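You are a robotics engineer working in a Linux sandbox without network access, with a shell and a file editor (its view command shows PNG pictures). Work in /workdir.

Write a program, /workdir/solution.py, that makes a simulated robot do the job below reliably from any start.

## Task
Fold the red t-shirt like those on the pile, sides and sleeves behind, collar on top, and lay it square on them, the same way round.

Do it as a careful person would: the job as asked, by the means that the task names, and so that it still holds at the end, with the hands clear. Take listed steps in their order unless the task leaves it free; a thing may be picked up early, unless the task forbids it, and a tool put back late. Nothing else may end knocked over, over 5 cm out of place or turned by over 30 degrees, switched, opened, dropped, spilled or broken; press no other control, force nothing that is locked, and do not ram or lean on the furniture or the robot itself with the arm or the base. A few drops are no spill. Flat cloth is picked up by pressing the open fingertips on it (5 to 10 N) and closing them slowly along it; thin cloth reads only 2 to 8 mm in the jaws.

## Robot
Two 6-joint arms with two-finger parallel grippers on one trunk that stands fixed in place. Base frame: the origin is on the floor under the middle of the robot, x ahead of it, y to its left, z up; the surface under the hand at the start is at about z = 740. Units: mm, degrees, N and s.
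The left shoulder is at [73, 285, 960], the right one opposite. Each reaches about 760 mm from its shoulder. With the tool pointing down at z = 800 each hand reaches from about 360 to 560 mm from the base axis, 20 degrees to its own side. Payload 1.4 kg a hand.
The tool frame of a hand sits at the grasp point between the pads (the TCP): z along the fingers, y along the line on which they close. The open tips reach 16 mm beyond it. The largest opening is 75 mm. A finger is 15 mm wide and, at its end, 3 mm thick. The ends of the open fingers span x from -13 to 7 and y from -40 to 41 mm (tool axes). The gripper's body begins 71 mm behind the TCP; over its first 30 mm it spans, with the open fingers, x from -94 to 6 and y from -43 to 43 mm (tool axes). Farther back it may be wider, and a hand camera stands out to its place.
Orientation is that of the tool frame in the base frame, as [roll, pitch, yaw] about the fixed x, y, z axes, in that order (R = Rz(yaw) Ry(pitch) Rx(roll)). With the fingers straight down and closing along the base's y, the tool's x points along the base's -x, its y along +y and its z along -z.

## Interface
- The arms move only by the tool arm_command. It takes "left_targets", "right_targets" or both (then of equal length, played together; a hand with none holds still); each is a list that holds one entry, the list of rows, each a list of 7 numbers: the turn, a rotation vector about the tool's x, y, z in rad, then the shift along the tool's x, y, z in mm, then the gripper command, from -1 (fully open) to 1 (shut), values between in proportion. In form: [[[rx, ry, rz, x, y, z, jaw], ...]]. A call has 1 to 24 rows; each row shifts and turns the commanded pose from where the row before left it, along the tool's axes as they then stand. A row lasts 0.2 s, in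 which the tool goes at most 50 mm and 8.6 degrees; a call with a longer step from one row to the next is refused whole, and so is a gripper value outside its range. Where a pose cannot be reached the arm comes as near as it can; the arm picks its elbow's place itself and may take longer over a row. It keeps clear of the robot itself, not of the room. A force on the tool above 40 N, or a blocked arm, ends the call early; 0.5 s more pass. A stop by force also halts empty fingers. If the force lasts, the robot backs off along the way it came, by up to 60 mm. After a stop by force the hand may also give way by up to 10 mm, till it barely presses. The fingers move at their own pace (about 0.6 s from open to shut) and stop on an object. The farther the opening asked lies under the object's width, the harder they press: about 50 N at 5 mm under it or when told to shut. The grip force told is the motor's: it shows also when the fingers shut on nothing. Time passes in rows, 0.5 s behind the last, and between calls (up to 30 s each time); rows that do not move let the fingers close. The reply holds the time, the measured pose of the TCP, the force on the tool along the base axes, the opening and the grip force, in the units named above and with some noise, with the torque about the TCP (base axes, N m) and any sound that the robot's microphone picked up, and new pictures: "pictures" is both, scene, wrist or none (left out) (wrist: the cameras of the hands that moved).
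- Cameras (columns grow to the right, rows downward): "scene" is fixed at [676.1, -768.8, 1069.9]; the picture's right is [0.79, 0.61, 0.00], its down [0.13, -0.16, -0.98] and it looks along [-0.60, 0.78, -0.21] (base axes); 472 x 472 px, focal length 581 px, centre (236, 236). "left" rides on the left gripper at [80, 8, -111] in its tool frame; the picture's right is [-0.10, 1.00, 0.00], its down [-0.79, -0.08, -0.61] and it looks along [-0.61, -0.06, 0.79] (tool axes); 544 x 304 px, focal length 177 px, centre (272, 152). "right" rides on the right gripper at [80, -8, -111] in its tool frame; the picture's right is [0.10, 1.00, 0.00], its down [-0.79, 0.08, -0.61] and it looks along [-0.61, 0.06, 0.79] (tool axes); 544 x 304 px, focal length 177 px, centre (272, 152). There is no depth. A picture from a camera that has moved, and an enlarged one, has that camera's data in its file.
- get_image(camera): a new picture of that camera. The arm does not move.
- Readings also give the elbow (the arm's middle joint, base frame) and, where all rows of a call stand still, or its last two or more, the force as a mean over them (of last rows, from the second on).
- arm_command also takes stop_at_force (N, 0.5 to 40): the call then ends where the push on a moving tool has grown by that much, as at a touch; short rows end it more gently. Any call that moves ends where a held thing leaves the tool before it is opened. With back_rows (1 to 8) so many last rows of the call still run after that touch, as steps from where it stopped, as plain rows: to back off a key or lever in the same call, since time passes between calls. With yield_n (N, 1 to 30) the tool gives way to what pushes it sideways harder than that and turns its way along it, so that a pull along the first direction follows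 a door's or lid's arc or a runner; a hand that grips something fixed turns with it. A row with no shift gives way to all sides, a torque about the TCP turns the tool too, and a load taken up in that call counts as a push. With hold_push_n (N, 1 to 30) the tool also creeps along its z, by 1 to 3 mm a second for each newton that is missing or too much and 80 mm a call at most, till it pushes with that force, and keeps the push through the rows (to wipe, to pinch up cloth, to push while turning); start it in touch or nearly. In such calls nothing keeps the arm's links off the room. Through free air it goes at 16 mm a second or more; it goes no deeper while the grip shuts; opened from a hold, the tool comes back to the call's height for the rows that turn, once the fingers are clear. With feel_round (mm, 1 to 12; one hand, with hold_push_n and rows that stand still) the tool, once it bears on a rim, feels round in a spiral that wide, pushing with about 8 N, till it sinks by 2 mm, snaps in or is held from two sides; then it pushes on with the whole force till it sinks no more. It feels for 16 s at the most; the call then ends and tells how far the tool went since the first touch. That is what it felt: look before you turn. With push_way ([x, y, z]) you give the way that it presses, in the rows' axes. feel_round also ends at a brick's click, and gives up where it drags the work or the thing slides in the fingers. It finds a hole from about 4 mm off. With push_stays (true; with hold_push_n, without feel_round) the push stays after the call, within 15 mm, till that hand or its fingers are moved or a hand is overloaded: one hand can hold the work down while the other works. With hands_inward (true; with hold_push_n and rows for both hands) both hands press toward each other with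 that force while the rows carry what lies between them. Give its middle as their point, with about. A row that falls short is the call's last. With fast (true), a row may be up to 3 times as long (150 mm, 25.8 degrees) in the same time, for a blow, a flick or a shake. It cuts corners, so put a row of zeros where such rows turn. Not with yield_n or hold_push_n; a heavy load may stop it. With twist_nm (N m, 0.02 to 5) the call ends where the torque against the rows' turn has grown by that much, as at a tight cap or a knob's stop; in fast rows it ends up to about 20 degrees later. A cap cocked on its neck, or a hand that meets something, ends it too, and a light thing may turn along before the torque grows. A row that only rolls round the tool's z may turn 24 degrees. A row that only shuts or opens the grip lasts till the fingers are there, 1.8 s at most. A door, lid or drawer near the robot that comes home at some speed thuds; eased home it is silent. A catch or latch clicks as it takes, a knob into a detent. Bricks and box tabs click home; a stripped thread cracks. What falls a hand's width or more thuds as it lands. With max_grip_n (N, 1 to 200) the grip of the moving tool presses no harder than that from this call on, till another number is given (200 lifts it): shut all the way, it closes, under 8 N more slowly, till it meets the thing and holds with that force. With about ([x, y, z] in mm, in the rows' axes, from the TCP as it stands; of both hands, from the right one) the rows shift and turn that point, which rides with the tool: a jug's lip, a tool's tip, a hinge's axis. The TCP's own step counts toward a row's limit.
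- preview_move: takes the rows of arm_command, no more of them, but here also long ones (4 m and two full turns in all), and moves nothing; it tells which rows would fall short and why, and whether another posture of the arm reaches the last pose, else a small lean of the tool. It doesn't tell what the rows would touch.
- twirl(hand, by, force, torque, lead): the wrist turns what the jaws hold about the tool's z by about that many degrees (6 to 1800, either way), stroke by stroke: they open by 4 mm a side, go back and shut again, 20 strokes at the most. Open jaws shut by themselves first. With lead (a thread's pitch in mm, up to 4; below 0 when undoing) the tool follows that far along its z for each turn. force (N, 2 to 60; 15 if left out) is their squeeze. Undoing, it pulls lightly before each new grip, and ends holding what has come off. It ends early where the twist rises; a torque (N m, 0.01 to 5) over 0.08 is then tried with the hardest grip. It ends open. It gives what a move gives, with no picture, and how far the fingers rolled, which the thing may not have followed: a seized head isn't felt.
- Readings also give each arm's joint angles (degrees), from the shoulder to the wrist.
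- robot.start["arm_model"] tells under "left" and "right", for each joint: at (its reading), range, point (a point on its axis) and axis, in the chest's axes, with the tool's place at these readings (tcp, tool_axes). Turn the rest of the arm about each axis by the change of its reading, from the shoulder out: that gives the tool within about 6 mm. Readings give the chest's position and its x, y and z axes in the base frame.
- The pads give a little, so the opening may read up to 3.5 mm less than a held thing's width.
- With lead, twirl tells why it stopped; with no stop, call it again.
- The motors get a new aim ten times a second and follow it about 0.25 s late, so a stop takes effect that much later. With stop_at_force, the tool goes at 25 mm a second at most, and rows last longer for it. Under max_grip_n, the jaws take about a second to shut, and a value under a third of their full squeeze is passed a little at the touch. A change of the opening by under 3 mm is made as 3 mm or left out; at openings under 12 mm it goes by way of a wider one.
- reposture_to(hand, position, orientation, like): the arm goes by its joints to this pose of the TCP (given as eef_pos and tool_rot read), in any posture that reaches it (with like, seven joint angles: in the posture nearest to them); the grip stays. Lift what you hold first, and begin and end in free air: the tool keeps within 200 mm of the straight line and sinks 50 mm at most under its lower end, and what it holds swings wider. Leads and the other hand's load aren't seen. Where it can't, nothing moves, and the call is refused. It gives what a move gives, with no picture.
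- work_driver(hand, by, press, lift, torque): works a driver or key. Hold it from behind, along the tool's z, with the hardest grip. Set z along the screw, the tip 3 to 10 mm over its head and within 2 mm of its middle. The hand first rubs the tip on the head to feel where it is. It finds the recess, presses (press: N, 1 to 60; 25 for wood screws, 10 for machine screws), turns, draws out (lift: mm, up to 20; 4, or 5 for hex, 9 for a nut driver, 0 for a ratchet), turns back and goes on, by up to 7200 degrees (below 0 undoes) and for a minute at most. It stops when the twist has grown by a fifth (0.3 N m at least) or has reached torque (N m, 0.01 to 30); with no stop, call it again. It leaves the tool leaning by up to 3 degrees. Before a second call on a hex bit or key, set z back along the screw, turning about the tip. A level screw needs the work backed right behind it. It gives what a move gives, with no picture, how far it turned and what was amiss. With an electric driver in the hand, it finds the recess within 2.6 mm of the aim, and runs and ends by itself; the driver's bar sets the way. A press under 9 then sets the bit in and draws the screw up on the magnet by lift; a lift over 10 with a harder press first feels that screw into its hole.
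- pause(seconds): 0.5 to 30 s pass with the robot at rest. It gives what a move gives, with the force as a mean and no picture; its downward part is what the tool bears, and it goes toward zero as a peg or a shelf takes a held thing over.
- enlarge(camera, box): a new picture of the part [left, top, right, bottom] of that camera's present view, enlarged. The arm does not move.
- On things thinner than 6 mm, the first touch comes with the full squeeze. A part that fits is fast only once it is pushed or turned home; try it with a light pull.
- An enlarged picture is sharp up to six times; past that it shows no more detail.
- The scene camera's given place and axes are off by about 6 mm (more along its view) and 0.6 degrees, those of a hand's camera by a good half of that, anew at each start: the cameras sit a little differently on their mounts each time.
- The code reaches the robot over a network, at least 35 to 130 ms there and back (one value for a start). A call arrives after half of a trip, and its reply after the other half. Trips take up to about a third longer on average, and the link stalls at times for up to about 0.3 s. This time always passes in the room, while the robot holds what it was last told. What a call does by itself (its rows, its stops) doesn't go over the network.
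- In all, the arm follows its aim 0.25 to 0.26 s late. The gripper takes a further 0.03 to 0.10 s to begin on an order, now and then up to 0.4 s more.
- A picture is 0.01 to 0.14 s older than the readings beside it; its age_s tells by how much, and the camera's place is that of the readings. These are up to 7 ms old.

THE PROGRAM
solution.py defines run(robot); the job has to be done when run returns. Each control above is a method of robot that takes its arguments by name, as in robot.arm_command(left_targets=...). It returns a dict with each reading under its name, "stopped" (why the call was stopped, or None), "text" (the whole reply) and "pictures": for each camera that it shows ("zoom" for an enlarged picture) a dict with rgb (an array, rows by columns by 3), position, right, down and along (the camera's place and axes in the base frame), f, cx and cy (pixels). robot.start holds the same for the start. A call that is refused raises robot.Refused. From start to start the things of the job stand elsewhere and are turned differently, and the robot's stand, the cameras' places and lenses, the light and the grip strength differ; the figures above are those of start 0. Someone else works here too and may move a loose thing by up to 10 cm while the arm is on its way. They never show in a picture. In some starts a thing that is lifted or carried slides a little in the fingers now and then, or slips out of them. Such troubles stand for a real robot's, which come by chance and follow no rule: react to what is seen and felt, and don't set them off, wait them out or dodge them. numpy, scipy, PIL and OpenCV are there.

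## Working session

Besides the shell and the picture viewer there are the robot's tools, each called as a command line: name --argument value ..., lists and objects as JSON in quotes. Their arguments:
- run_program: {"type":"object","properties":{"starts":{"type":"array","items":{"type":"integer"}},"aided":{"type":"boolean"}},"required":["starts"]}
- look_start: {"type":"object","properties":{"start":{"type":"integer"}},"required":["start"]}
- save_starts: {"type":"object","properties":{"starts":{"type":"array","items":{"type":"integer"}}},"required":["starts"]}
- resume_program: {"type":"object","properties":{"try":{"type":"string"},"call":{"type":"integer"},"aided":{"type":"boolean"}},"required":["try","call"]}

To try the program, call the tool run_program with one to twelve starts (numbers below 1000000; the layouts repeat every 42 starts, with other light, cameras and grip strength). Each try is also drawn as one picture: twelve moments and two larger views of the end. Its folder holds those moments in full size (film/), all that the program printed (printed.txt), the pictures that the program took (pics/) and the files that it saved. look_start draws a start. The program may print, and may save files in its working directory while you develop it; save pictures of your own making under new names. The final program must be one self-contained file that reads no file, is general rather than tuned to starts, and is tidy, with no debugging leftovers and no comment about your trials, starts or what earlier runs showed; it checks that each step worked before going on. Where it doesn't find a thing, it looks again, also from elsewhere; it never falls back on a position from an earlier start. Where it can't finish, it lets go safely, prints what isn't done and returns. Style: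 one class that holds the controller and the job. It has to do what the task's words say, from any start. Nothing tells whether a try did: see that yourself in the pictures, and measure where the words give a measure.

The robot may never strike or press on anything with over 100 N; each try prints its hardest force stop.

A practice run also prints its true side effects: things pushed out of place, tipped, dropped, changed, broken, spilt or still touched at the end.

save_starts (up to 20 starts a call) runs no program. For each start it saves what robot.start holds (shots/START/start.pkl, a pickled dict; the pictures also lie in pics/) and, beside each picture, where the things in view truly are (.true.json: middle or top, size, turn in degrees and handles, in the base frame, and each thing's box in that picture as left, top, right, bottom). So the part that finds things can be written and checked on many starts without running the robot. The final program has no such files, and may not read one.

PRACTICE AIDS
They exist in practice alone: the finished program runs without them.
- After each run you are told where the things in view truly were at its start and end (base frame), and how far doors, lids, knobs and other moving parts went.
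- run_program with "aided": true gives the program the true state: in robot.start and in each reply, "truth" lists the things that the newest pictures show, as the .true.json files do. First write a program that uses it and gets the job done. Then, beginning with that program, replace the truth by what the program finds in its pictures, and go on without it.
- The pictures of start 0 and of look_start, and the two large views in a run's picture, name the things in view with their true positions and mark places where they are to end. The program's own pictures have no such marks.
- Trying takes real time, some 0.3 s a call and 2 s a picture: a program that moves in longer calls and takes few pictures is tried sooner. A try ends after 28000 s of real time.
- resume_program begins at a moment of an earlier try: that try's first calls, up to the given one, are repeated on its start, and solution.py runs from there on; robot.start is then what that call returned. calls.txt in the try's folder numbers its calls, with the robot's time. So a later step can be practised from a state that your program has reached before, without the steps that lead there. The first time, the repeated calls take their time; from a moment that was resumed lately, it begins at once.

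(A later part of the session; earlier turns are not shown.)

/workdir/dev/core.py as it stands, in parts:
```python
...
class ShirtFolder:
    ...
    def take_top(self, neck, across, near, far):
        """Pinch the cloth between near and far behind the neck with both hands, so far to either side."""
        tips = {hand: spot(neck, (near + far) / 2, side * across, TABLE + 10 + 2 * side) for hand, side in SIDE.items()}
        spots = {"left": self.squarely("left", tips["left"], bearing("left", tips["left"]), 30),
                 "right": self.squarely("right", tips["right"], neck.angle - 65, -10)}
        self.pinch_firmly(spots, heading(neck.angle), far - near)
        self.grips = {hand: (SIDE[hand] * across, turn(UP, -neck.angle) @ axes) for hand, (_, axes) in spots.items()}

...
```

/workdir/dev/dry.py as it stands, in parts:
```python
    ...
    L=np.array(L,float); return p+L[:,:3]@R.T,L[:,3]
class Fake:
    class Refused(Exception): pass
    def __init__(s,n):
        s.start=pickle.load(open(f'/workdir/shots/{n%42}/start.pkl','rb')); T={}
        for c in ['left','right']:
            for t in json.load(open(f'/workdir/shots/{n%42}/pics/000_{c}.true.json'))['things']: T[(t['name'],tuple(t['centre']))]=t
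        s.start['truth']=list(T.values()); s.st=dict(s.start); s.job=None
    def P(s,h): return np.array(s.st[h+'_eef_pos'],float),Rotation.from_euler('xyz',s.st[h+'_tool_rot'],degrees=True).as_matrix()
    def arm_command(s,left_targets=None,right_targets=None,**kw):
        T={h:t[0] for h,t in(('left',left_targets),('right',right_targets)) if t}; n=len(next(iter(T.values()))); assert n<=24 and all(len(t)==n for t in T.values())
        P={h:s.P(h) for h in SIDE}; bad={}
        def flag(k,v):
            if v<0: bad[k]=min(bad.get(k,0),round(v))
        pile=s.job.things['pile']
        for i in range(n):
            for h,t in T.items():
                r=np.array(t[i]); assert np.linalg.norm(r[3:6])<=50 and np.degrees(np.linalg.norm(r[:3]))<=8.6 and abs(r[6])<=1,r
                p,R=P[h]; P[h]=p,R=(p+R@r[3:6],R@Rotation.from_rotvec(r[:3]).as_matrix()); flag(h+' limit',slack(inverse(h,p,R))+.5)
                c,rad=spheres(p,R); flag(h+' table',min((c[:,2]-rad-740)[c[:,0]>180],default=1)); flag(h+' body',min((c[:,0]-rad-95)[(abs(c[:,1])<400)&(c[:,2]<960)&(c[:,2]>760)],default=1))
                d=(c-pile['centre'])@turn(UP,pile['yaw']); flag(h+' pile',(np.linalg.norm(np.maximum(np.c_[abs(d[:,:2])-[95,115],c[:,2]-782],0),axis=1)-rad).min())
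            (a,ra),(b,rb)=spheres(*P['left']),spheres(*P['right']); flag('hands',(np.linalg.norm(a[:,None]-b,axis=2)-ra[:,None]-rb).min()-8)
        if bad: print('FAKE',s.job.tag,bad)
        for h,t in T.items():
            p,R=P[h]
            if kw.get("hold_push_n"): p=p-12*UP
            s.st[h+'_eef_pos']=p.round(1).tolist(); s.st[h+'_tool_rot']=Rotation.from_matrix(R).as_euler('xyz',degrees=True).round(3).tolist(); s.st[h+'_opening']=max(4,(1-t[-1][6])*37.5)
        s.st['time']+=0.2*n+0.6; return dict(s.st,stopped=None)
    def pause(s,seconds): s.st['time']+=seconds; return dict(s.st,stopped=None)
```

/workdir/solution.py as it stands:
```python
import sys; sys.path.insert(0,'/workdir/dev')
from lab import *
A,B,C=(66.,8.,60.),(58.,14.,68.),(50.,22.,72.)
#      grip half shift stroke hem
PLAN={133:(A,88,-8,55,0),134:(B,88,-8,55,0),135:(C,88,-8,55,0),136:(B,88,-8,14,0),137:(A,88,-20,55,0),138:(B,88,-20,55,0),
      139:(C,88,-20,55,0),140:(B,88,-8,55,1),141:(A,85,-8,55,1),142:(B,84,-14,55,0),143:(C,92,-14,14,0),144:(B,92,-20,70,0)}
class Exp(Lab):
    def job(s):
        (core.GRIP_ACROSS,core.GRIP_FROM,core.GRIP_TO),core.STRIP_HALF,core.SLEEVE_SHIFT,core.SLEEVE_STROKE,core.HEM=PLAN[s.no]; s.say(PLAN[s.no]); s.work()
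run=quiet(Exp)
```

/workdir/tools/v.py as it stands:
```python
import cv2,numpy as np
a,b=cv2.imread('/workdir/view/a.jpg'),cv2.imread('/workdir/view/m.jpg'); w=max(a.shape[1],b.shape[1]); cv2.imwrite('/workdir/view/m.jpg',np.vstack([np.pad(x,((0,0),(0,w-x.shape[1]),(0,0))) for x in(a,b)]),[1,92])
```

```bash
cd /workdir && sed -i 's/^class Fake:/def slack(q): return min((q-LOW).min(),(HIGH-q).min(),q[2]-BEND-12)\nclass Fake:/' dev/dry.py && python3 -W ignore tools/f.py 133 134 135 136 137 138 139 140 141 142 143 144 | grep -oE "===== .{0,28}|FAKE.*|Error.*|Not done.*|Beginning.*" | cut -c1-300 | tr '\n' ' ' | sed 's/===== t/t/g; s/===== /\n/g' | head -30; for F in lay shake sleeve lift; do echo; echo FAIL $F; FAIL=$F python3 -W ignore tools/f.py 142 144 | grep -oE "===== .{0,8}|FAKE.*|Error.*|Not done.*|Beginning.*" | cut -c1-300 | tr '\n' ' '; done
```

```text
133 [348.0, -7.0, 771.0] 5.0 t 219 
134 [346.0, -44.0, 771.0] -3 FAKE lift {'hands': -1} FAKE lift {'hands': -3} FAKE lift {'hands': -3} FAKE lift {'hands': -10} FAKE lift {'hands': -3} FAKE lift {'hands': -2} FAKE lift {'hands': -2} t 213 
135 [349.0, -31.0, 771.0] -2 FAKE lift {'hands': -13} FAKE lift {'hands': -16} FAKE lift {'hands': -16} FAKE lift {'hands': -11} FAKE lift {'hands': -21} FAKE lift {'hands': -15} FAKE lift {'hands': -15} FAKE lift {'hands': -15} FAKE lift {'hands': -9} FAKE lift {'hands': -9} t 220 
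136 [354.0, -7.0, 771.0] -6. FAKE lift {'hands': -2} FAKE lift {'hands': -2} FAKE lift {'hands': -2} FAKE lift {'hands': -10} FAKE lift {'hands': -5} FAKE lift {'hands': 0} FAKE lift {'hands': 0} t 228 
137 [359.0, -45.0, 771.0] 2. t 217 
138 [340.0, 11.0, 771.0] -1. FAKE lift {'hands': -2} t 208 
139 [369.0, -3.0, 771.0] 1.0 FAKE lift {'hands': -13} FAKE lift {'hands': -17} FAKE lift {'hands': -17} FAKE lift {'hands': -12} FAKE lift {'hands': -21} FAKE lift {'hands': -16} FAKE lift {'hands': -16} FAKE lift {'hands': -16} FAKE lift {'hands': -10} FAKE lift {'hands': -10} t 228 
140 [362.0, -44.0, 771.0] -6 FAKE lift {'hands': -1} FAKE lift {'hands': -3} FAKE lift {'hands': -3} FAKE lift {'hands': -10} FAKE lift {'hands': -3} FAKE lift {'hands': -2} FAKE lift {'hands': -2} t 240 
141 [360.0, -29.0, 771.0] -6 t 239 
142 [359.0, -51.0, 771.0] 5. FAKE lift {'hands': 0} FAKE lift {'hands': -4} FAKE lift {'hands': -4} FAKE lift {'hands': 0} FAKE lift {'hands': -9} FAKE lift {'hands': -3} FAKE lift {'hands': -3} FAKE lift {'hands': -3} t 220 
143 [368.0, -21.0, 771.0] 4. FAKE lift {'hands': -12} FAKE lift {'hands': -16} FAKE lift {'hands': -16} FAKE lift {'hands': -11} FAKE lift {'hands': -21} FAKE lift {'hands': -15} FAKE lift {'hands': -15} FAKE lift {'hands': -15} FAKE lift {'hands': -9} FAKE lift {'hands': -9} t 229 
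144 [346.0, 3.0, 771.0] 2.0  FAKE lift {'hands': -1} FAKE lift {'hands': -1} FAKE lift {'hands': -1} FAKE lift {'hands': -10} FAKE lift {'hands': -5} FAKE lift {'hands': 0} FAKE lift {'hands': 0} t 214 
FAIL lay
===== 142 [359 Beginning anew: test. Beginning anew: test. FAKE lift {'hands': 0} FAKE lift {'hands': -4} FAKE lift {'hands': -4} FAKE lift {'hands': 0} FAKE lift {'hands': -9} FAKE lift {'hands': -3} FAKE lift {'hands': -3} FAKE lift {'hands': -3} ===== t 304 ===== 144 [346 Beginning anew: test. Beginning anew: test. FAKE lift {'hands': -1} FAKE lift {'hands': -1} FAKE lift {'hands': -1} FAKE lift {'hands': -10} FAKE lift {'hands': -5} FAKE lift {'hands': 0} FAKE lift {'hands': 0} ===== t 304 
FAIL shake
===== 142 [359 Beginning anew: test. Beginning anew: test. FAKE lift {'hands': 0} FAKE lift {'hands': -4} FAKE lift {'hands': -4} FAKE lift {'hands': 0} FAKE lift {'hands': -9} FAKE lift {'hands': -3} FAKE lift {'hands': -3} FAKE lift {'hands': -3} ===== t 365 ===== 144 [346 Beginning anew: test. Beginning anew: test. FAKE lift {'hands': -1} FAKE lift {'hands': -1} FAKE lift {'hands': -1} FAKE lift {'hands': -10} FAKE lift {'hands': -5} FAKE lift {'hands': 0} FAKE lift {'hands': 0} ===== t 357 
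FAIL sleeve
===== 142 [359 Beginning anew: test. Beginning anew: test. FAKE lift {'hands': 0} FAKE lift {'hands': -4} FAKE lift {'hands': -4} FAKE lift {'hands': 0} FAKE lift {'hands': -9} FAKE lift {'hands': -3} FAKE lift {'hands': -3} FAKE lift {'hands': -3} ===== t 418 ===== 144 [346 Beginning anew: test. Beginning anew: test. FAKE lift {'hands': -1} FAKE lift {'hands': -1} FAKE lift {'hands': -1} FAKE lift {'hands': -10} FAKE lift {'hands': -5} FAKE lift {'hands': 0} FAKE lift {'hands': 0} ===== t 410 
FAIL lift
===== 142 [359 FAKE lift {'hands': 0} FAKE lift {'hands': -4} FAKE lift {'hands': -4} FAKE lift {'hands': 0} FAKE lift {'hands': -9} FAKE lift {'hands': -3} Not done: the shirt is not folded on the pile and the basket is not back in its place (test). ===== t 189 ===== 144 [346 FAKE lift {'hands': -1} FAKE lift {'hands': -1} FAKE lift {'hands': -1} FAKE lift {'hands': -10} FAKE lift {'hands': -5} Not done: the shirt is not folded on the pile and the basket is not back in its place (test). ===== t 183 
```

```bash
cd /workdir && sed -i 's/bearing("left", tips\["left"\]), 30)/bearing("left", tips["left"]), 36)/; s/neck.angle - 65, -10)/neck.angle - 65, -20)/' dev/core.py && python3 -W ignore tools/f.py 133 134 135 136 137 138 139 140 141 142 143 144 | grep -oE "===== .{0,28}|FAKE.*|Error.*|Not done.*|Beginning.*" | cut -c1-300 | tr '\n' ' ' | sed 's/===== t/t/g; s/===== /\n/g' | head -30
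```

```text
133 [348.0, -7.0, 771.0] 5.0 t 220 
134 [346.0, -44.0, 771.0] -3 t 213 
135 [349.0, -31.0, 771.0] -2 t 220 
136 [354.0, -7.0, 771.0] -6. t 228 
137 [359.0, -45.0, 771.0] 2. t 217 
138 [340.0, 11.0, 771.0] -1. t 208 
139 [369.0, -3.0, 771.0] 1.0 t 228 
140 [362.0, -44.0, 771.0] -6 t 240 
141 [360.0, -29.0, 771.0] -6 t 239 
142 [359.0, -51.0, 771.0] 5. t 220 
143 [368.0, -21.0, 771.0] 4. t 228 
144 [346.0, 3.0, 771.0] 2.0  t 215 
```

run_program --starts '[133,134,135,136,137,138,139,140,141,142,143,144]' --aided true

```text
start 133: the program ran to its end; ended at 513 s after 279 calls; force stops 0; side effects: none; picture: runs/017_start133/film.png
truly, at the start (base frame, mm): red t-shirt middle [449.0, -340.0, 776.0], its own corners (two of the hem, then the upper outer ends) [[454.0, -260.0, 745.0], [453.0, -333.0, 745.0], [345.0, -376.0, 745.0], [532.0, -295.0, 745.0]], the middle of its top edge [415.0, -420.0, 749.0], 21% lying open; folded red t-shirt middle [348.0, -6.0, 771.0], turned -85.0 degrees; folded red t-shirt middle [360.0, 1.0, 750.0], turned -87.0 degrees; shirt basket middle [440.0, -335.0, 780.0], turned 173.0 degrees
truly, at the end (base frame, mm): red t-shirt middle [340.0, -19.0, 799.0], its own corners (two of the hem, then the upper outer ends) [[398.0, 38.0, 785.0], [374.0, -60.0, 783.0], [330.0, 13.0, 807.0], [366.0, 3.0, 785.0]], the middle of its top edge [456.0, 4.0, 783.0], 25% lying open; shirt basket middle [434.0, -334.0, 780.0], turned 172.0 degrees; folded red t-shirt middle [348.0, -6.0, 771.0], turned -85.0 degrees; folded red t-shirt middle [360.0, 1.0, 750.0], turned -87.0 degrees
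truly, parts that move: room light switch turns from -12 (shut) to 12 (open) degrees: 12 at the start, 12 to 12 on the way, 12 at the end

start 134: the program ran to its end; ended at 405 s after 243 calls; force stops 0; side effects: none; picture: runs/017_start134/film.png
truly, at the start (base frame, mm): red t-shirt middle [457.0, -334.0, 776.0], its own corners (two of the hem, then the upper outer ends) [[477.0, -257.0, 745.0], [463.0, -328.0, 745.0], [349.0, -350.0, 745.0], [547.0, -305.0, 745.0]], the middle of its top edge [409.0, -407.0, 749.0], 21% lying open; folded red t-shirt middle [346.0, -44.0, 771.0], turned -93.0 degrees; folded red t-shirt middle [356.0, -44.0, 750.0], turned -95.0 degrees; shirt basket middle [449.0, -328.0, 780.0], turned 162.0 degrees
truly, at the end (base frame, mm): red t-shirt middle [346.0, -36.0, 800.0], its own corners (two of the hem, then the upper outer ends) [[327.0, 53.0, 764.0], [349.0, -75.0, 783.0], [364.0, -66.0, 790.0], [413.0, -46.0, 788.0]], the middle of its top edge [384.0, -56.0, 813.0], 26% lying open; shirt basket middle [442.0, -322.0, 780.0], turned 162.0 degrees; folded red t-shirt middle [346.0, -44.0, 771.0], turned -93.0 degrees; folded red t-shirt middle [356.0, -44.0, 750.0], turned -95.0 degrees
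truly, parts that move: room light switch turns from -12 (shut) to 12 (open) degrees: 12 at the start, 12 to 12 on the way, 12 at the end

start 135: the program ran to its end; ended at 388 s after 228 calls; force stops 0; side effects: none; picture: runs/017_start135/film.png
truly, at the start (base frame, mm): red t-shirt middle [454.0, -301.0, 776.0], its own corners (two of the hem, then the upper outer ends) [[434.0, -224.0, 745.0], [456.0, -294.0, 745.0], [367.0, -368.0, 745.0], [519.0, -233.0, 745.0]], the middle of its top edge [447.0, -389.0, 749.0], 21% lying open; shirt basket middle [444.0, -300.0, 780.0], turned -169.0 degrees; folded red t-shirt middle [349.0, -31.0, 771.0], turned -92.0 degrees; folded red t-shirt middle [359.0, -30.0, 750.0], turned -95.0 degrees
truly, at the end (base frame, mm): red t-shirt middle [332.0, -40.0, 802.0], its own corners (two of the hem, then the upper outer ends) [[402.0, 1.0, 783.0], [373.0, -74.0, 788.0], [332.0, -30.0, 813.0], [361.0, -30.0, 782.0]], the middle of its top edge [422.0, -41.0, 783.0], 22% lying open; shirt basket middle [438.0, -299.0, 780.0], turned -169.0 degrees; folded red t-shirt middle [349.0, -31.0, 771.0], turned -92.0 degrees; folded red t-shirt middle [359.0, -30.0, 750.0], turned -95.0 degrees
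truly, parts that move: room light switch turns from -12 (shut) to 12 (open) degrees: 12 at the start, 12 to 12 on the way, 12 at the end

start 136: the program ran to its end; ended at 335 s after 186 calls; force stops 0; side effects: none; picture: runs/017_start136/film.png
truly, at the start (base frame, mm): red t-shirt middle [445.0, -310.0, 776.0], its own corners (two of the hem, then the upper outer ends) [[436.0, -231.0, 745.0], [448.0, -303.0, 745.0], [350.0, -365.0, 745.0], [518.0, -250.0, 745.0]], the middle of its top edge [427.0, -396.0, 749.0], 21% lying open; folded red t-shirt middle [354.0, -7.0, 771.0], turned -96.0 degrees; folded red t-shirt middle [364.0, -9.0, 750.0], turned -98.0 degrees; shirt basket middle [435.0, -307.0, 780.0], turned -177.0 degrees
truly, at the end (base frame, mm): red t-shirt middle [346.0, -7.0, 801.0], its own corners (two of the hem, then the upper outer ends) [[380.0, 65.0, 783.0], [356.0, -17.0, 783.0], [366.0, -3.0, 800.0], [400.0, -21.0, 782.0]], the middle of its top edge [406.0, -13.0, 828.0], 22% lying open; shirt basket middle [434.0, -305.0, 780.0], turned -176.0 degrees; folded red t-shirt middle [354.0, -7.0, 771.0], turned -96.0 degrees; folded red t-shirt middle [364.0, -9.0, 750.0], turned -98.0 degrees
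truly, parts that move: room light switch turns from -12 (shut) to 12 (open) degrees: 12 at the start, 12 to 12 on the way, 12 at the end

start 137: the program ran to its end; ended at 325 s after 184 calls; force stops 0; side effects: none; picture: runs/017_start137/film.png
truly, at the start (base frame, mm): red t-shirt middle [433.0, -331.0, 776.0], its own corners (two of the hem, then the upper outer ends) [[400.0, -259.0, 745.0], [434.0, -323.0, 745.0], [360.0, -413.0, 745.0], [484.0, -252.0, 745.0]], the middle of its top edge [443.0, -418.0, 749.0], 20% lying open; folded red t-shirt middle [359.0, -46.0, 771.0], turned -88.0 degrees; folded red t-shirt middle [369.0, -40.0, 750.0], turned -90.0 degrees; shirt basket middle [423.0, -332.0, 780.0], turned -158.0 degrees
truly, at the end (base frame, mm): red t-shirt middle [346.0, -43.0, 798.0], its own corners (two of the hem, then the upper outer ends) [[400.0, 2.0, 787.0], [389.0, -54.0, 787.0], [387.0, -1.0, 800.0], [389.0, -10.0, 786.0]], the middle of its top edge [461.0, -38.0, 798.0], 27% lying open; shirt basket middle [420.0, -333.0, 780.0], turned -159.0 degrees; folded red t-shirt middle [359.0, -46.0, 771.0], turned -88.0 degrees; folded red t-shirt middle [369.0, -40.0, 750.0], turned -90.0 degrees
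truly, parts that move: room light switch turns from -12 (shut) to 12 (open) degrees: 12 at the start, 12 to 12 on the way, 12 at the end

start 138: the program ran to its end; ended at 530 s after 298 calls; force stops 0; side effects: none; picture: runs/017_start138/film.png
truly, at the start (base frame, mm): red t-shirt middle [463.0, -308.0, 776.0], its own corners (two of the hem, then the upper outer ends) [[483.0, -231.0, 745.0], [468.0, -303.0, 745.0], [354.0, -324.0, 745.0], [553.0, -280.0, 745.0]], the middle of its top edge [414.0, -381.0, 749.0], 21% lying open; folded red t-shirt middle [340.0, 11.0, 771.0], turned -91.0 degrees; folded red t-shirt middle [350.0, 13.0, 750.0], turned -94.0 degrees; shirt basket middle [455.0, -302.0, 780.0], turned 162.0 degrees
truly, at the end (base frame, mm): red t-shirt middle [484.0, -253.0, 750.0], its own corners (two of the hem, then the upper outer ends) [[512.0, -514.0, 752.0], [547.0, -285.0, 750.0], [412.0, -94.0, 776.0], [394.0, -233.0, 741.0]], the middle of its top edge [540.0, -90.0, 763.0], 40% lying open; folded red t-shirt middle [340.0, 11.0, 771.0], turned -91.0 degrees; folded red t-shirt middle [350.0, 13.0, 750.0], turned -94.0 degrees
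truly, parts that move: room light switch turns from -12 (shut) to 12 (open) degrees: 12 at the start, 12 to 12 on the way, 12 at the end

start 139: the program ran to its end; ended at 632 s after 374 calls; force stops 0; side effects: none; picture: runs/017_start139/film.png
truly, at the start (base frame, mm): red t-shirt middle [436.0, -325.0, 776.0], its own corners (two of the hem, then the upper outer ends) [[435.0, -246.0, 745.0], [440.0, -318.0, 745.0], [336.0, -370.0, 745.0], [516.0, -274.0, 745.0]], the middle of its top edge [409.0, -408.0, 749.0], 21% lying open; folded red t-shirt middle [369.0, -3.0, 771.0], turned -89.0 degrees; folded red t-shirt middle [379.0, 0.0, 750.0], turned -92.0 degrees; shirt basket middle [427.0, -322.0, 780.0], turned 177.0 degrees
truly, at the end (base frame, mm): red t-shirt middle [366.0, -14.0, 800.0], its own corners (two of the hem, then the upper outer ends) [[408.0, 54.0, 783.0], [409.0, -28.0, 785.0], [416.0, -10.0, 782.0], [403.0, 51.0, 792.0]], the middle of its top edge [409.0, -9.0, 820.0], 23% lying open; shirt basket middle [426.0, -317.0, 780.0], turned 177.0 degrees; folded red t-shirt middle [369.0, -3.0, 771.0], turned -89.0 degrees; folded red t-shirt middle [379.0, 0.0, 750.0], turned -92.0 degrees
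truly, parts that move: room light switch turns from -12 (shut) to 12 (open) degrees: 12 at the start, 12 to 12 on the way, 12 at the end

start 140: the program ran to its end; ended at 601 s after 375 calls; force stops 0; side effects: none; picture: runs/017_start140/film.png
truly, at the start (base frame, mm): red t-shirt middle [423.0, -359.0, 776.0], its own corners (two of the hem, then the upper outer ends) [[425.0, -280.0, 745.0], [427.0, -352.0, 745.0], [321.0, -401.0, 745.0], [504.0, -310.0, 745.0]], the middle of its top edge [393.0, -441.0, 749.0], 21% lying open; shirt basket middle [414.0, -355.0, 780.0], turned 176.0 degrees; folded red t-shirt middle [362.0, -44.0, 771.0], turned -96.0 degrees; folded red t-shirt middle [372.0, -46.0, 750.0], turned -99.0 degrees
truly, at the end (base frame, mm): red t-shirt middle [450.0, -333.0, 750.0], its own corners (two of the hem, then the upper outer ends) [[563.0, -75.0, 760.0], [319.0, -187.0, 751.0], [337.0, -497.0, 745.0], [339.0, -309.0, 743.0]], the middle of its top edge [445.0, -528.0, 767.0], 50% lying open; folded red t-shirt middle [362.0, -44.0, 771.0], turned -96.0 degrees; folded red t-shirt middle [372.0, -46.0, 750.0], turned -99.0 degrees
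truly, parts that move: room light switch turns from -12 (shut) to 12 (open) degrees: 12 at the start, 12 to 12 on the way, 12 at the end

start 141: the program ran to its end; ended at 353 s after 208 calls; force stops 0; side effects: none; picture: runs/017_start141/film.png
truly, at the start (base frame, mm): red t-shirt middle [440.0, -311.0, 776.0], its own corners (two of the hem, then the upper outer ends) [[449.0, -232.0, 745.0], [445.0, -304.0, 745.0], [335.0, -343.0, 745.0], [525.0, -269.0, 745.0]], the middle of its top edge [403.0, -390.0, 749.0], 21% lying open; folded red t-shirt middle [360.0, -29.0, 771.0], turned -96.0 degrees; folded red t-shirt middle [370.0, -32.0, 750.0], turned -98.0 degrees; shirt basket middle [432.0, -306.0, 780.0], turned 171.0 degrees
truly, at the end (base frame, mm): red t-shirt middle [352.0, -32.0, 799.0], its own corners (two of the hem, then the upper outer ends) [[420.0, -14.0, 786.0], [380.0, -36.0, 790.0], [373.0, -9.0, 802.0], [384.0, -63.0, 791.0]], the middle of its top edge [473.0, -34.0, 782.0], 27% lying open; shirt basket middle [429.0, -306.0, 780.0], turned 171.0 degrees; folded red t-shirt middle [360.0, -29.0, 771.0], turned -96.0 degrees; folded red t-shirt middle [370.0, -32.0, 750.0], turned -98.0 degrees
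truly, parts that move: room light switch turns from -12 (shut) to 12 (open) degrees: 12 at the start, 12 to 12 on the way, 12 at the end

start 142: the program ran to its end; ended at 734 s after 448 calls; force stops 0; side effects: none; picture: runs/017_start142/film.png
truly, at the start (base frame, mm): red t-shirt middle [442.0, -307.0, 776.0], its own corners (two of the hem, then the upper outer ends) [[432.0, -228.0, 745.0], [445.0, -299.0, 745.0], [346.0, -362.0, 745.0], [515.0, -247.0, 745.0]], the middle of its top edge [423.0, -392.0, 749.0], 20% lying open; folded red t-shirt middle [359.0, -51.0, 771.0], turned -84.0 degrees; folded red t-shirt middle [371.0, -43.0, 750.0], turned -87.0 degrees; shirt basket middle [432.0, -304.0, 780.0], turned -176.0 degrees
truly, at the end (base frame, mm): red t-shirt middle [448.0, -319.0, 752.0], its own corners (two of the hem, then the upper outer ends) [[579.0, -87.0, 754.0], [353.0, -249.0, 758.0], [399.0, -500.0, 742.0], [293.0, -227.0, 747.0]], the middle of its top edge [454.0, -402.0, 742.0], 43% lying open; folded red t-shirt middle [359.0, -51.0, 771.0], turned -84.0 degrees; folded red t-shirt middle [371.0, -43.0, 750.0], turned -87.0 degrees
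truly, parts that move: room light switch turns from -12 (shut) to 12 (open) degrees: 12 at the start, 12 to 12 on the way, 12 at the end

start 143: the program ran to its end; ended at 638 s after 384 calls; force stops 0; side effects: none; picture: runs/017_start143/film.png
truly, at the start (base frame, mm): red t-shirt middle [423.0, -329.0, 776.0], its own corners (two of the hem, then the upper outer ends) [[389.0, -257.0, 745.0], [424.0, -321.0, 745.0], [351.0, -412.0, 745.0], [473.0, -248.0, 745.0]], the middle of its top edge [434.0, -416.0, 749.0], 20% lying open; shirt basket middle [414.0, -329.0, 780.0], turned -158.0 degrees; folded red t-shirt middle [368.0, -21.0, 771.0], turned -86.0 degrees; folded red t-shirt middle [380.0, -14.0, 750.0], turned -88.0 degrees
truly, at the end (base frame, mm): red t-shirt middle [402.0, -323.0, 748.0], its own corners (two of the hem, then the upper outer ends) [[287.0, -110.0, 747.0], [417.0, -266.0, 747.0], [426.0, -469.0, 741.0], [548.0, -149.0, 751.0]], the middle of its top edge [557.0, -401.0, 742.0], 64% lying open; folded red t-shirt middle [368.0, -21.0, 771.0], turned -86.0 degrees; folded red t-shirt middle [380.0, -14.0, 750.0], turned -88.0 degrees
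truly, parts that move: room light switch turns from -12 (shut) to 12 (open) degrees: 12 at the start, 12 to 12 on the way, 12 at the end

start 144: the program ran to its end; ended at 528 s after 274 calls; force stops 0; side effects: none; picture: runs/017_start144/film.png
truly, at the start (base frame, mm): red t-shirt middle [435.0, -262.0, 776.0], its own corners (two of the hem, then the upper outer ends) [[429.0, -183.0, 745.0], [438.0, -255.0, 745.0], [337.0, -312.0, 745.0], [511.0, -206.0, 745.0]], the middle of its top edge [412.0, -347.0, 749.0], 20% lying open; folded red t-shirt middle [346.0, 3.0, 771.0], turned -88.0 degrees; folded red t-shirt middle [357.0, 8.0, 750.0], turned -91.0 degrees; shirt basket middle [425.0, -259.0, 780.0], turned -179.0 degrees
truly, at the end (base frame, mm): red t-shirt middle [350.0, 0.0, 801.0], its own corners (two of the hem, then the upper outer ends) [[376.0, 54.0, 783.0], [347.0, 14.0, 785.0], [420.0, 5.0, 799.0], [428.0, 29.0, 790.0]], the middle of its top edge [366.0, -19.0, 821.0], 23% lying open; shirt basket middle [421.0, -253.0, 780.0], turned -179.0 degrees; folded red t-shirt middle [346.0, 3.0, 771.0], turned -88.0 degrees; folded red t-shirt middle [357.0, 8.0, 750.0], turned -91.0 degrees
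truly, parts that move: room light switch turns from -12 (shut) to 12 (open) degrees: 12 at the start, 12 to 12 on the way, 12 at the end
```

```bash
cd /workdir; for n in 133 134 135 136 137 138 139 140 141 142 143 144; do echo "== $n $(head -1 runs/017_start$n/log.txt | cut -c7-)"; grep -E "anew|Not done|stopped|Error|(first|flat|strip) neck" runs/017_start$n/log.txt | sed -E 's/\[\[.*//; s/Beginning anew/ANEW/; s/ neck//; s/misfit/m/' | cut -c1-90 | tr '\n' '|'; echo; done; python3 tools/ch.py 4 1.02 runs/017_start*/*_end.png
```

```text
== 133 ((66.0, 8.0, 60.0), 88, -8, 55, 0)
157 first [1, 6] 31.8 m 0.24 |201 flat [32, -5] 14.1 m 2.00 |236 flat [34, 3] 19.8 m 2.30 |272 flat [47, -22] 23.0 m 3.06 |ANEW: the shirt does not lie flat.|334 first [-6, -15] 20.1 m 0.34 |374 flat [23, 4] 16.6 m 1.20 |412 strip [-14, -6] 18.1 m 0.18 |434 strip [-15, -15] 13.2 m 0.14 |
== 134 ((58.0, 14.0, 68.0), 88, -8, 55, 0)
163 first [-53, -14] 25.1 m 1.80 |ANEW: the shoulders do not show.|231 first [-19, -20] 30.0 m 0.46 |269 flat [30, -22] 19.4 m 1.70 |304 strip [-10, 22] -2.9 m 0.50 |  stopped drag stopped in row 10 (right hand): the held thing left the tool; the commanded|327 strip [4, -12] -14.8 m 0.44 |
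== 135 ((50.0, 22.0, 72.0), 88, -8, 55, 0)
150 first [-27, 71] 9.3 m 1.91 |ANEW: the shoulders do not show.|218 first [-28, -22] 24.8 m 0.36 |254 flat [8, -1] 17.7 m 0.57 |287 strip [-8, -4] 15.7 m 0.17 |308 strip [-19, -17] 7.9 m 0.16 |
== 136 ((58.0, 14.0, 68.0), 88, -8, 14, 0)
161 first [0, 12] 31.3 m 0.34 |196 flat [7, -6] 19.0 m 0.67 |237 strip [-9, 7] 17.2 m 0.12 |257 strip [-6, -8] 11.9 m 0.13 |
== 137 ((66.0, 8.0, 60.0), 88, -20, 55, 0)
145 first [-9, -1] 35.0 m 0.42 |180 flat [8, -4] 15.9 m 1.36 |214 strip [-11, 7] 8.4 m 0.23 |242 strip [-17, 1] -7.4 m 0.21 |
== 138 ((58.0, 14.0, 68.0), 88, -20, 55, 0)
157 first [0, -1] 36.0 m 0.33 |191 flat [49, 33] 11.2 m 2.15 |230 flat [-69, 104] 8.7 m 6.30 |ANEW: the shirt does not lie flat.|ANEW: the right hand cannot reach [ 155. -371. 1065.].|ANEW: the right hand cannot reach [ 163. -291. 1065.].|ANEW: no shirt hangs from the right hand.|456 first [2, -11] 16.9 m 1.51 |ANEW: the shoulders do not show.|516 first [140, 0] -149.3 m 2.75 |ANEW: the shoulders do not show.|Not done: the shirt is not folded on the pile and the basket is not back in its place (the|
== 139 ((50.0, 22.0, 72.0), 88, -20, 55, 0)
150 first [13, 16] 30.7 m 0.27 |183 flat [30, 13] 15.8 m 1.93 |218 flat [48, -45] 25.7 m 2.44 |254 flat [73, -10] 17.1 m 2.89 |ANEW: the shirt does not lie flat.|320 first [-18, 28] 8.7 m 1.58 |ANEW: the shoulders do not show.|386 first [-5, -47] 31.1 m 0.20 |ANEW: the shirt lies face up.|452 first [-10, -21] 32.2 m 0.28 |  stopped shake stopped in row 10 (right hand): the held thing left the tool; the commande|492 flat [3, 1] 15.9 m 1.00 |524 strip [-13, -6] 19.9 m 0.09 |550 strip [-15, -6] 14.1 m 0.11 |
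== 140 ((58.0, 14.0, 68.0), 88, -8, 55, 1)
149 first [90, 72] -23.5 m 2.95 |ANEW: the shoulders do not show.|218 first [-57, 58] 0.7 m 1.86 |ANEW: the shoulders do not show.|282 first [-36, -42] 31.8 m 0.56 |ANEW: the shirt lies face up.|346 first [-10, -7] 30.4 m 0.27 |380 flat [27, -13] 19.4 m 1.49 |425 flat [51, -20] 20.7 m 2.36 |459 flat [53, 11] 16.4 m 3.06 |ANEW: the shirt does not lie flat.|524 first [37, -138] 53.2 m 2.00 |ANEW: the shoulders do not show.|587 first [7, -71] 10.8 m 2.71 |ANEW: the shoulders do not show.|Not done: the shirt is not folded on the pile and the basket is not back in its place (the|
== 141 ((66.0, 8.0, 60.0), 85, -8, 55, 1)
158 first [-8, -1] 34.4 m 0.39 |197 flat [10, -4] 16.8 m 0.94 |262 strip [9, 9] 11.8 m 0.15 |280 strip [-13, -6] 3.1 m 0.12 |
== 142 ((58.0, 14.0, 68.0), 84, -14, 55, 0)
154 first [-10, -10] 36.3 m 0.35 |197 flat [45, 30] 10.5 m 2.09 |238 flat [-48, 120] 6.4 m 6.29 |ANEW: the shirt does not lie flat.|314 first [-7, -36] 2.2 m 1.87 |ANEW: the shoulders do not show.|421 first [-25, -32] 26.9 m 0.46 |466 flat [25, -2] 15.1 m 1.88 |507 flat [-86, 135] 5.2 m 6.32 |ANEW: the shirt does not lie flat.|578 first [2, 11] -10.8 m 1.20 |ANEW: the shoulders do not show.|ANEW: the left hand does not catch the hanging shirt.|719 first [100, 111] -45.0 m 3.01 |ANEW: the shoulders do not show.|Not done: the shirt is not folded on the pile and the basket is not back in its place (the|
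== 143 ((50.0, 22.0, 72.0), 92, -14, 14, 0)
165 first [86, -37] -129.8 m 3.30 |ANEW: the shoulders do not show.|228 first [-19, 40] 8.2 m 1.41 |ANEW: the shoulders do not show.|299 first [-23, 4] 23.6 m 1.23 |ANEW: the shoulders do not show.|382 first [-21, 39] 3.3 m 1.73 |ANEW: the shoulders do not show.|452 first [-21, 25] 7.6 m 1.51 |ANEW: the shoulders do not show.|529 first [-28, 41] 9.9 m 1.00 |588 flat [52, -70] 27.2 m 2.55 |623 flat [63, -21] 23.0 m 3.59 |ANEW: the shirt does not lie flat.|Not done: the shirt is not folded on the pile and the basket is not back in its place (the|
== 144 ((58.0, 14.0, 68.0), 92, -20, 70, 0)
152 first [8, 13] 32.1 m 0.36 |191 flat [44, 17] 13.1 m 2.14 |229 flat [49, -45] 26.3 m 2.55 |270 flat [39, -11] 22.8 m 3.08 |ANEW: the shirt does not lie flat.|339 first [30, -14] 13.8 m 0.38 |378 flat [24, -9] 17.3 m 1.73 |427 strip [-15, 6] -0.2 m 0.33 |445 strip [5, -15] 3.8 m 0.49 |
```

View /workdir/view/m.jpg

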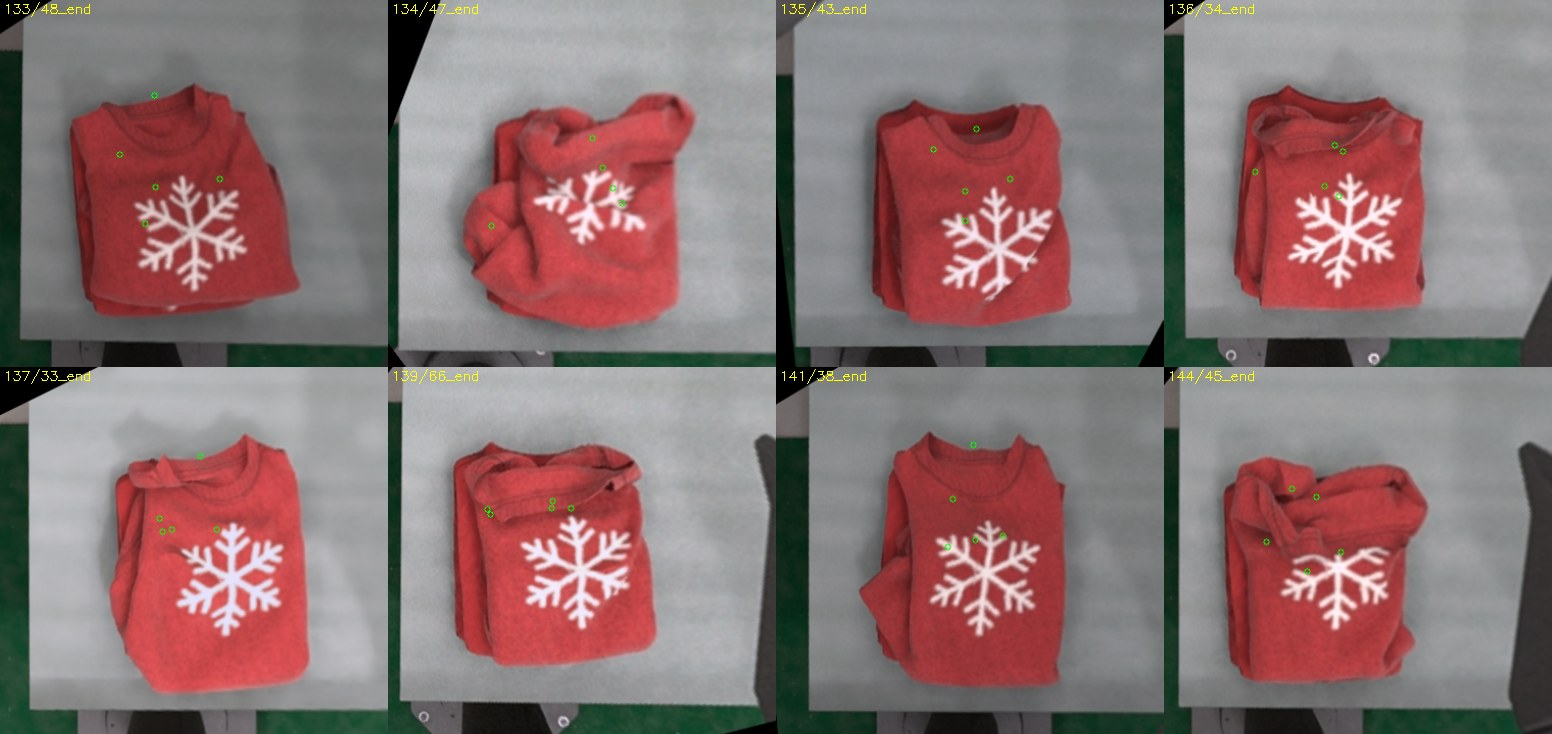

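```bash
cd /workdir; fs=""; for n in 133 134 135 136 137 138 139 140 141 142 143 144; do fs="$fs $(ls runs/017_start$n/*_first.png | head -1)"; done; python3 tools/ch.py 6 0.48 $fs; cp view/m.jpg view/a.jpg; fs=""; for n in 133 136 137 138 139 141 142 144 134 135 140; do fs="$fs $(ls runs/017_start$n/*_flat.png | head -1)"; done; python3 tools/ch.py 6 0.48 $fs; python3 tools/v.py; for n in 133 134 135 136 137 138 139 140 141 142 143 144; do echo $n $(grep -E "heap pinch|caught" runs/017_start$n/log.txt | head -2 | cut -c4- | tr '\n' ' ') $(grep -E "first neck" runs/017_start$n/log.txt | head -1 | grep -oE "\[\[.*"); done
```

```text
133 heap pinch r [ 224. -782. 757.] slide [ 2. 2. -5.] r 509 t 4.7 3.0 40.2 hang caught [ 25. 3. -14.] span 399 [[425, 116, 11], [126, 103, 24], [112, -197, 13], [105, 244, 7], [5, 4, 2]]
134 heap pinch r [ 231. -792. 761.] slide [-0. 2. -1.] r 521 t 3.4 3.1 60.1 hang caught [ 18. -122. -44.] span 401 [[113, 260, 16], [-25, 14, 5], [179, -162, 3], [439, 192, 1], [210, 74, 2]]
135 heap pinch r [ 234. -785. 760.] slide [ 1. 1. -6.] r 515 t 4.1 2.7 59.2 hang caught [ 21. -123. -26.] span 405 [[54, 189, 14], [-17, -73, 4], [231, -202, 5], [379, 216, 1], [194, 39, 2]]
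136 heap pinch r [ 232. -796. 760.] slide [ 1. 1. -7.] r 525 t 3.9 2.9 57.0 hang caught [ 24. 4. -15.] span 398 [[424, 120, 5], [119, 103, 14], [122, -208, 8], [107, 240, 3], [2, 3, 2]]
137 heap pinch r [ 236. -784. 758.] slide [ 1. 1. -3.] r 515 t 3.4 2.9 54.4 hang caught [20. 1. -6.] span 401 [[418, 115, 4], [146, 105, 21], [120, -205, 4], [105, 239, 7], [3, 3, 2]]
138 heap pinch r [ 237. -782. 757.] slide [ 0. 1. -11.] r 513 t 4.0 2.9 54.1 hang caught [23. 0. -2.] span 397 [[429, 93, 6], [144, 108, 15], [107, -204, 13], [106, 243, 5], [3, 4, 2]]
139 heap pinch r [ 239. -785. 758.] slide [ 2. 3. -3.] r 517 t 8.4 2.8 56.3 hang caught [ 25. 4. -26.] span 394 [[426, 106, 13], [127, 103, 19], [119, -203, 4], [99, 237, 3], [5, -1, 2]]
140 heap pinch r [ 233. -787. 759.] slide [ 3. 2. -2.] r 517 t 4.1 2.9 43.8 hang caught [19. 45. 3.] span 395 [[106, 251, 2], [-28, 17, 3], [240, -128, 4], [125, 290, 1], [61, 41, 11]]
141 heap pinch r [ 232. -788. 760.] slide [ 3. 2. -5.] r 517 t 4.8 2.9 52.3 hang caught [22. -0. -3.] span 400 [[417, 120, 7], [148, 106, 19], [122, -204, 4], [107, 237, 6], [5, 0, 2]]
142 heap pinch r [ 235. -783. 757.] slide [ 3. 2. -5.] r 514 t 3.5 3.0 59.9 hang caught [19. 3. -8.] span 403 [[433, 113, 10], [150, 105, 21], [115, -203, 7], [104, 240, 7], [3, 1, 2]]
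143 heap pinch r [ 232. -786. 759.] slide [ 1. 2. -5.] r 516 t 3.6 2.9 57.5 hang caught [26. 29. 12.] span 384 [[-360, -39, 8], [-240, 1, 21], [15, 155, 4], [-320, -100, 17], [-74, -73, 9]]
144 heap pinch r [ 236. -782. 758.] slide [ 3. 0. -6.] r 513 t 4.5 3.1 48.3 hang caught [28. 3. -3.] span 394 [[425, 107, 2], [151, 102, 16], [110, -201, 1], [106, 240, 2], [3, 3, 2]]
```

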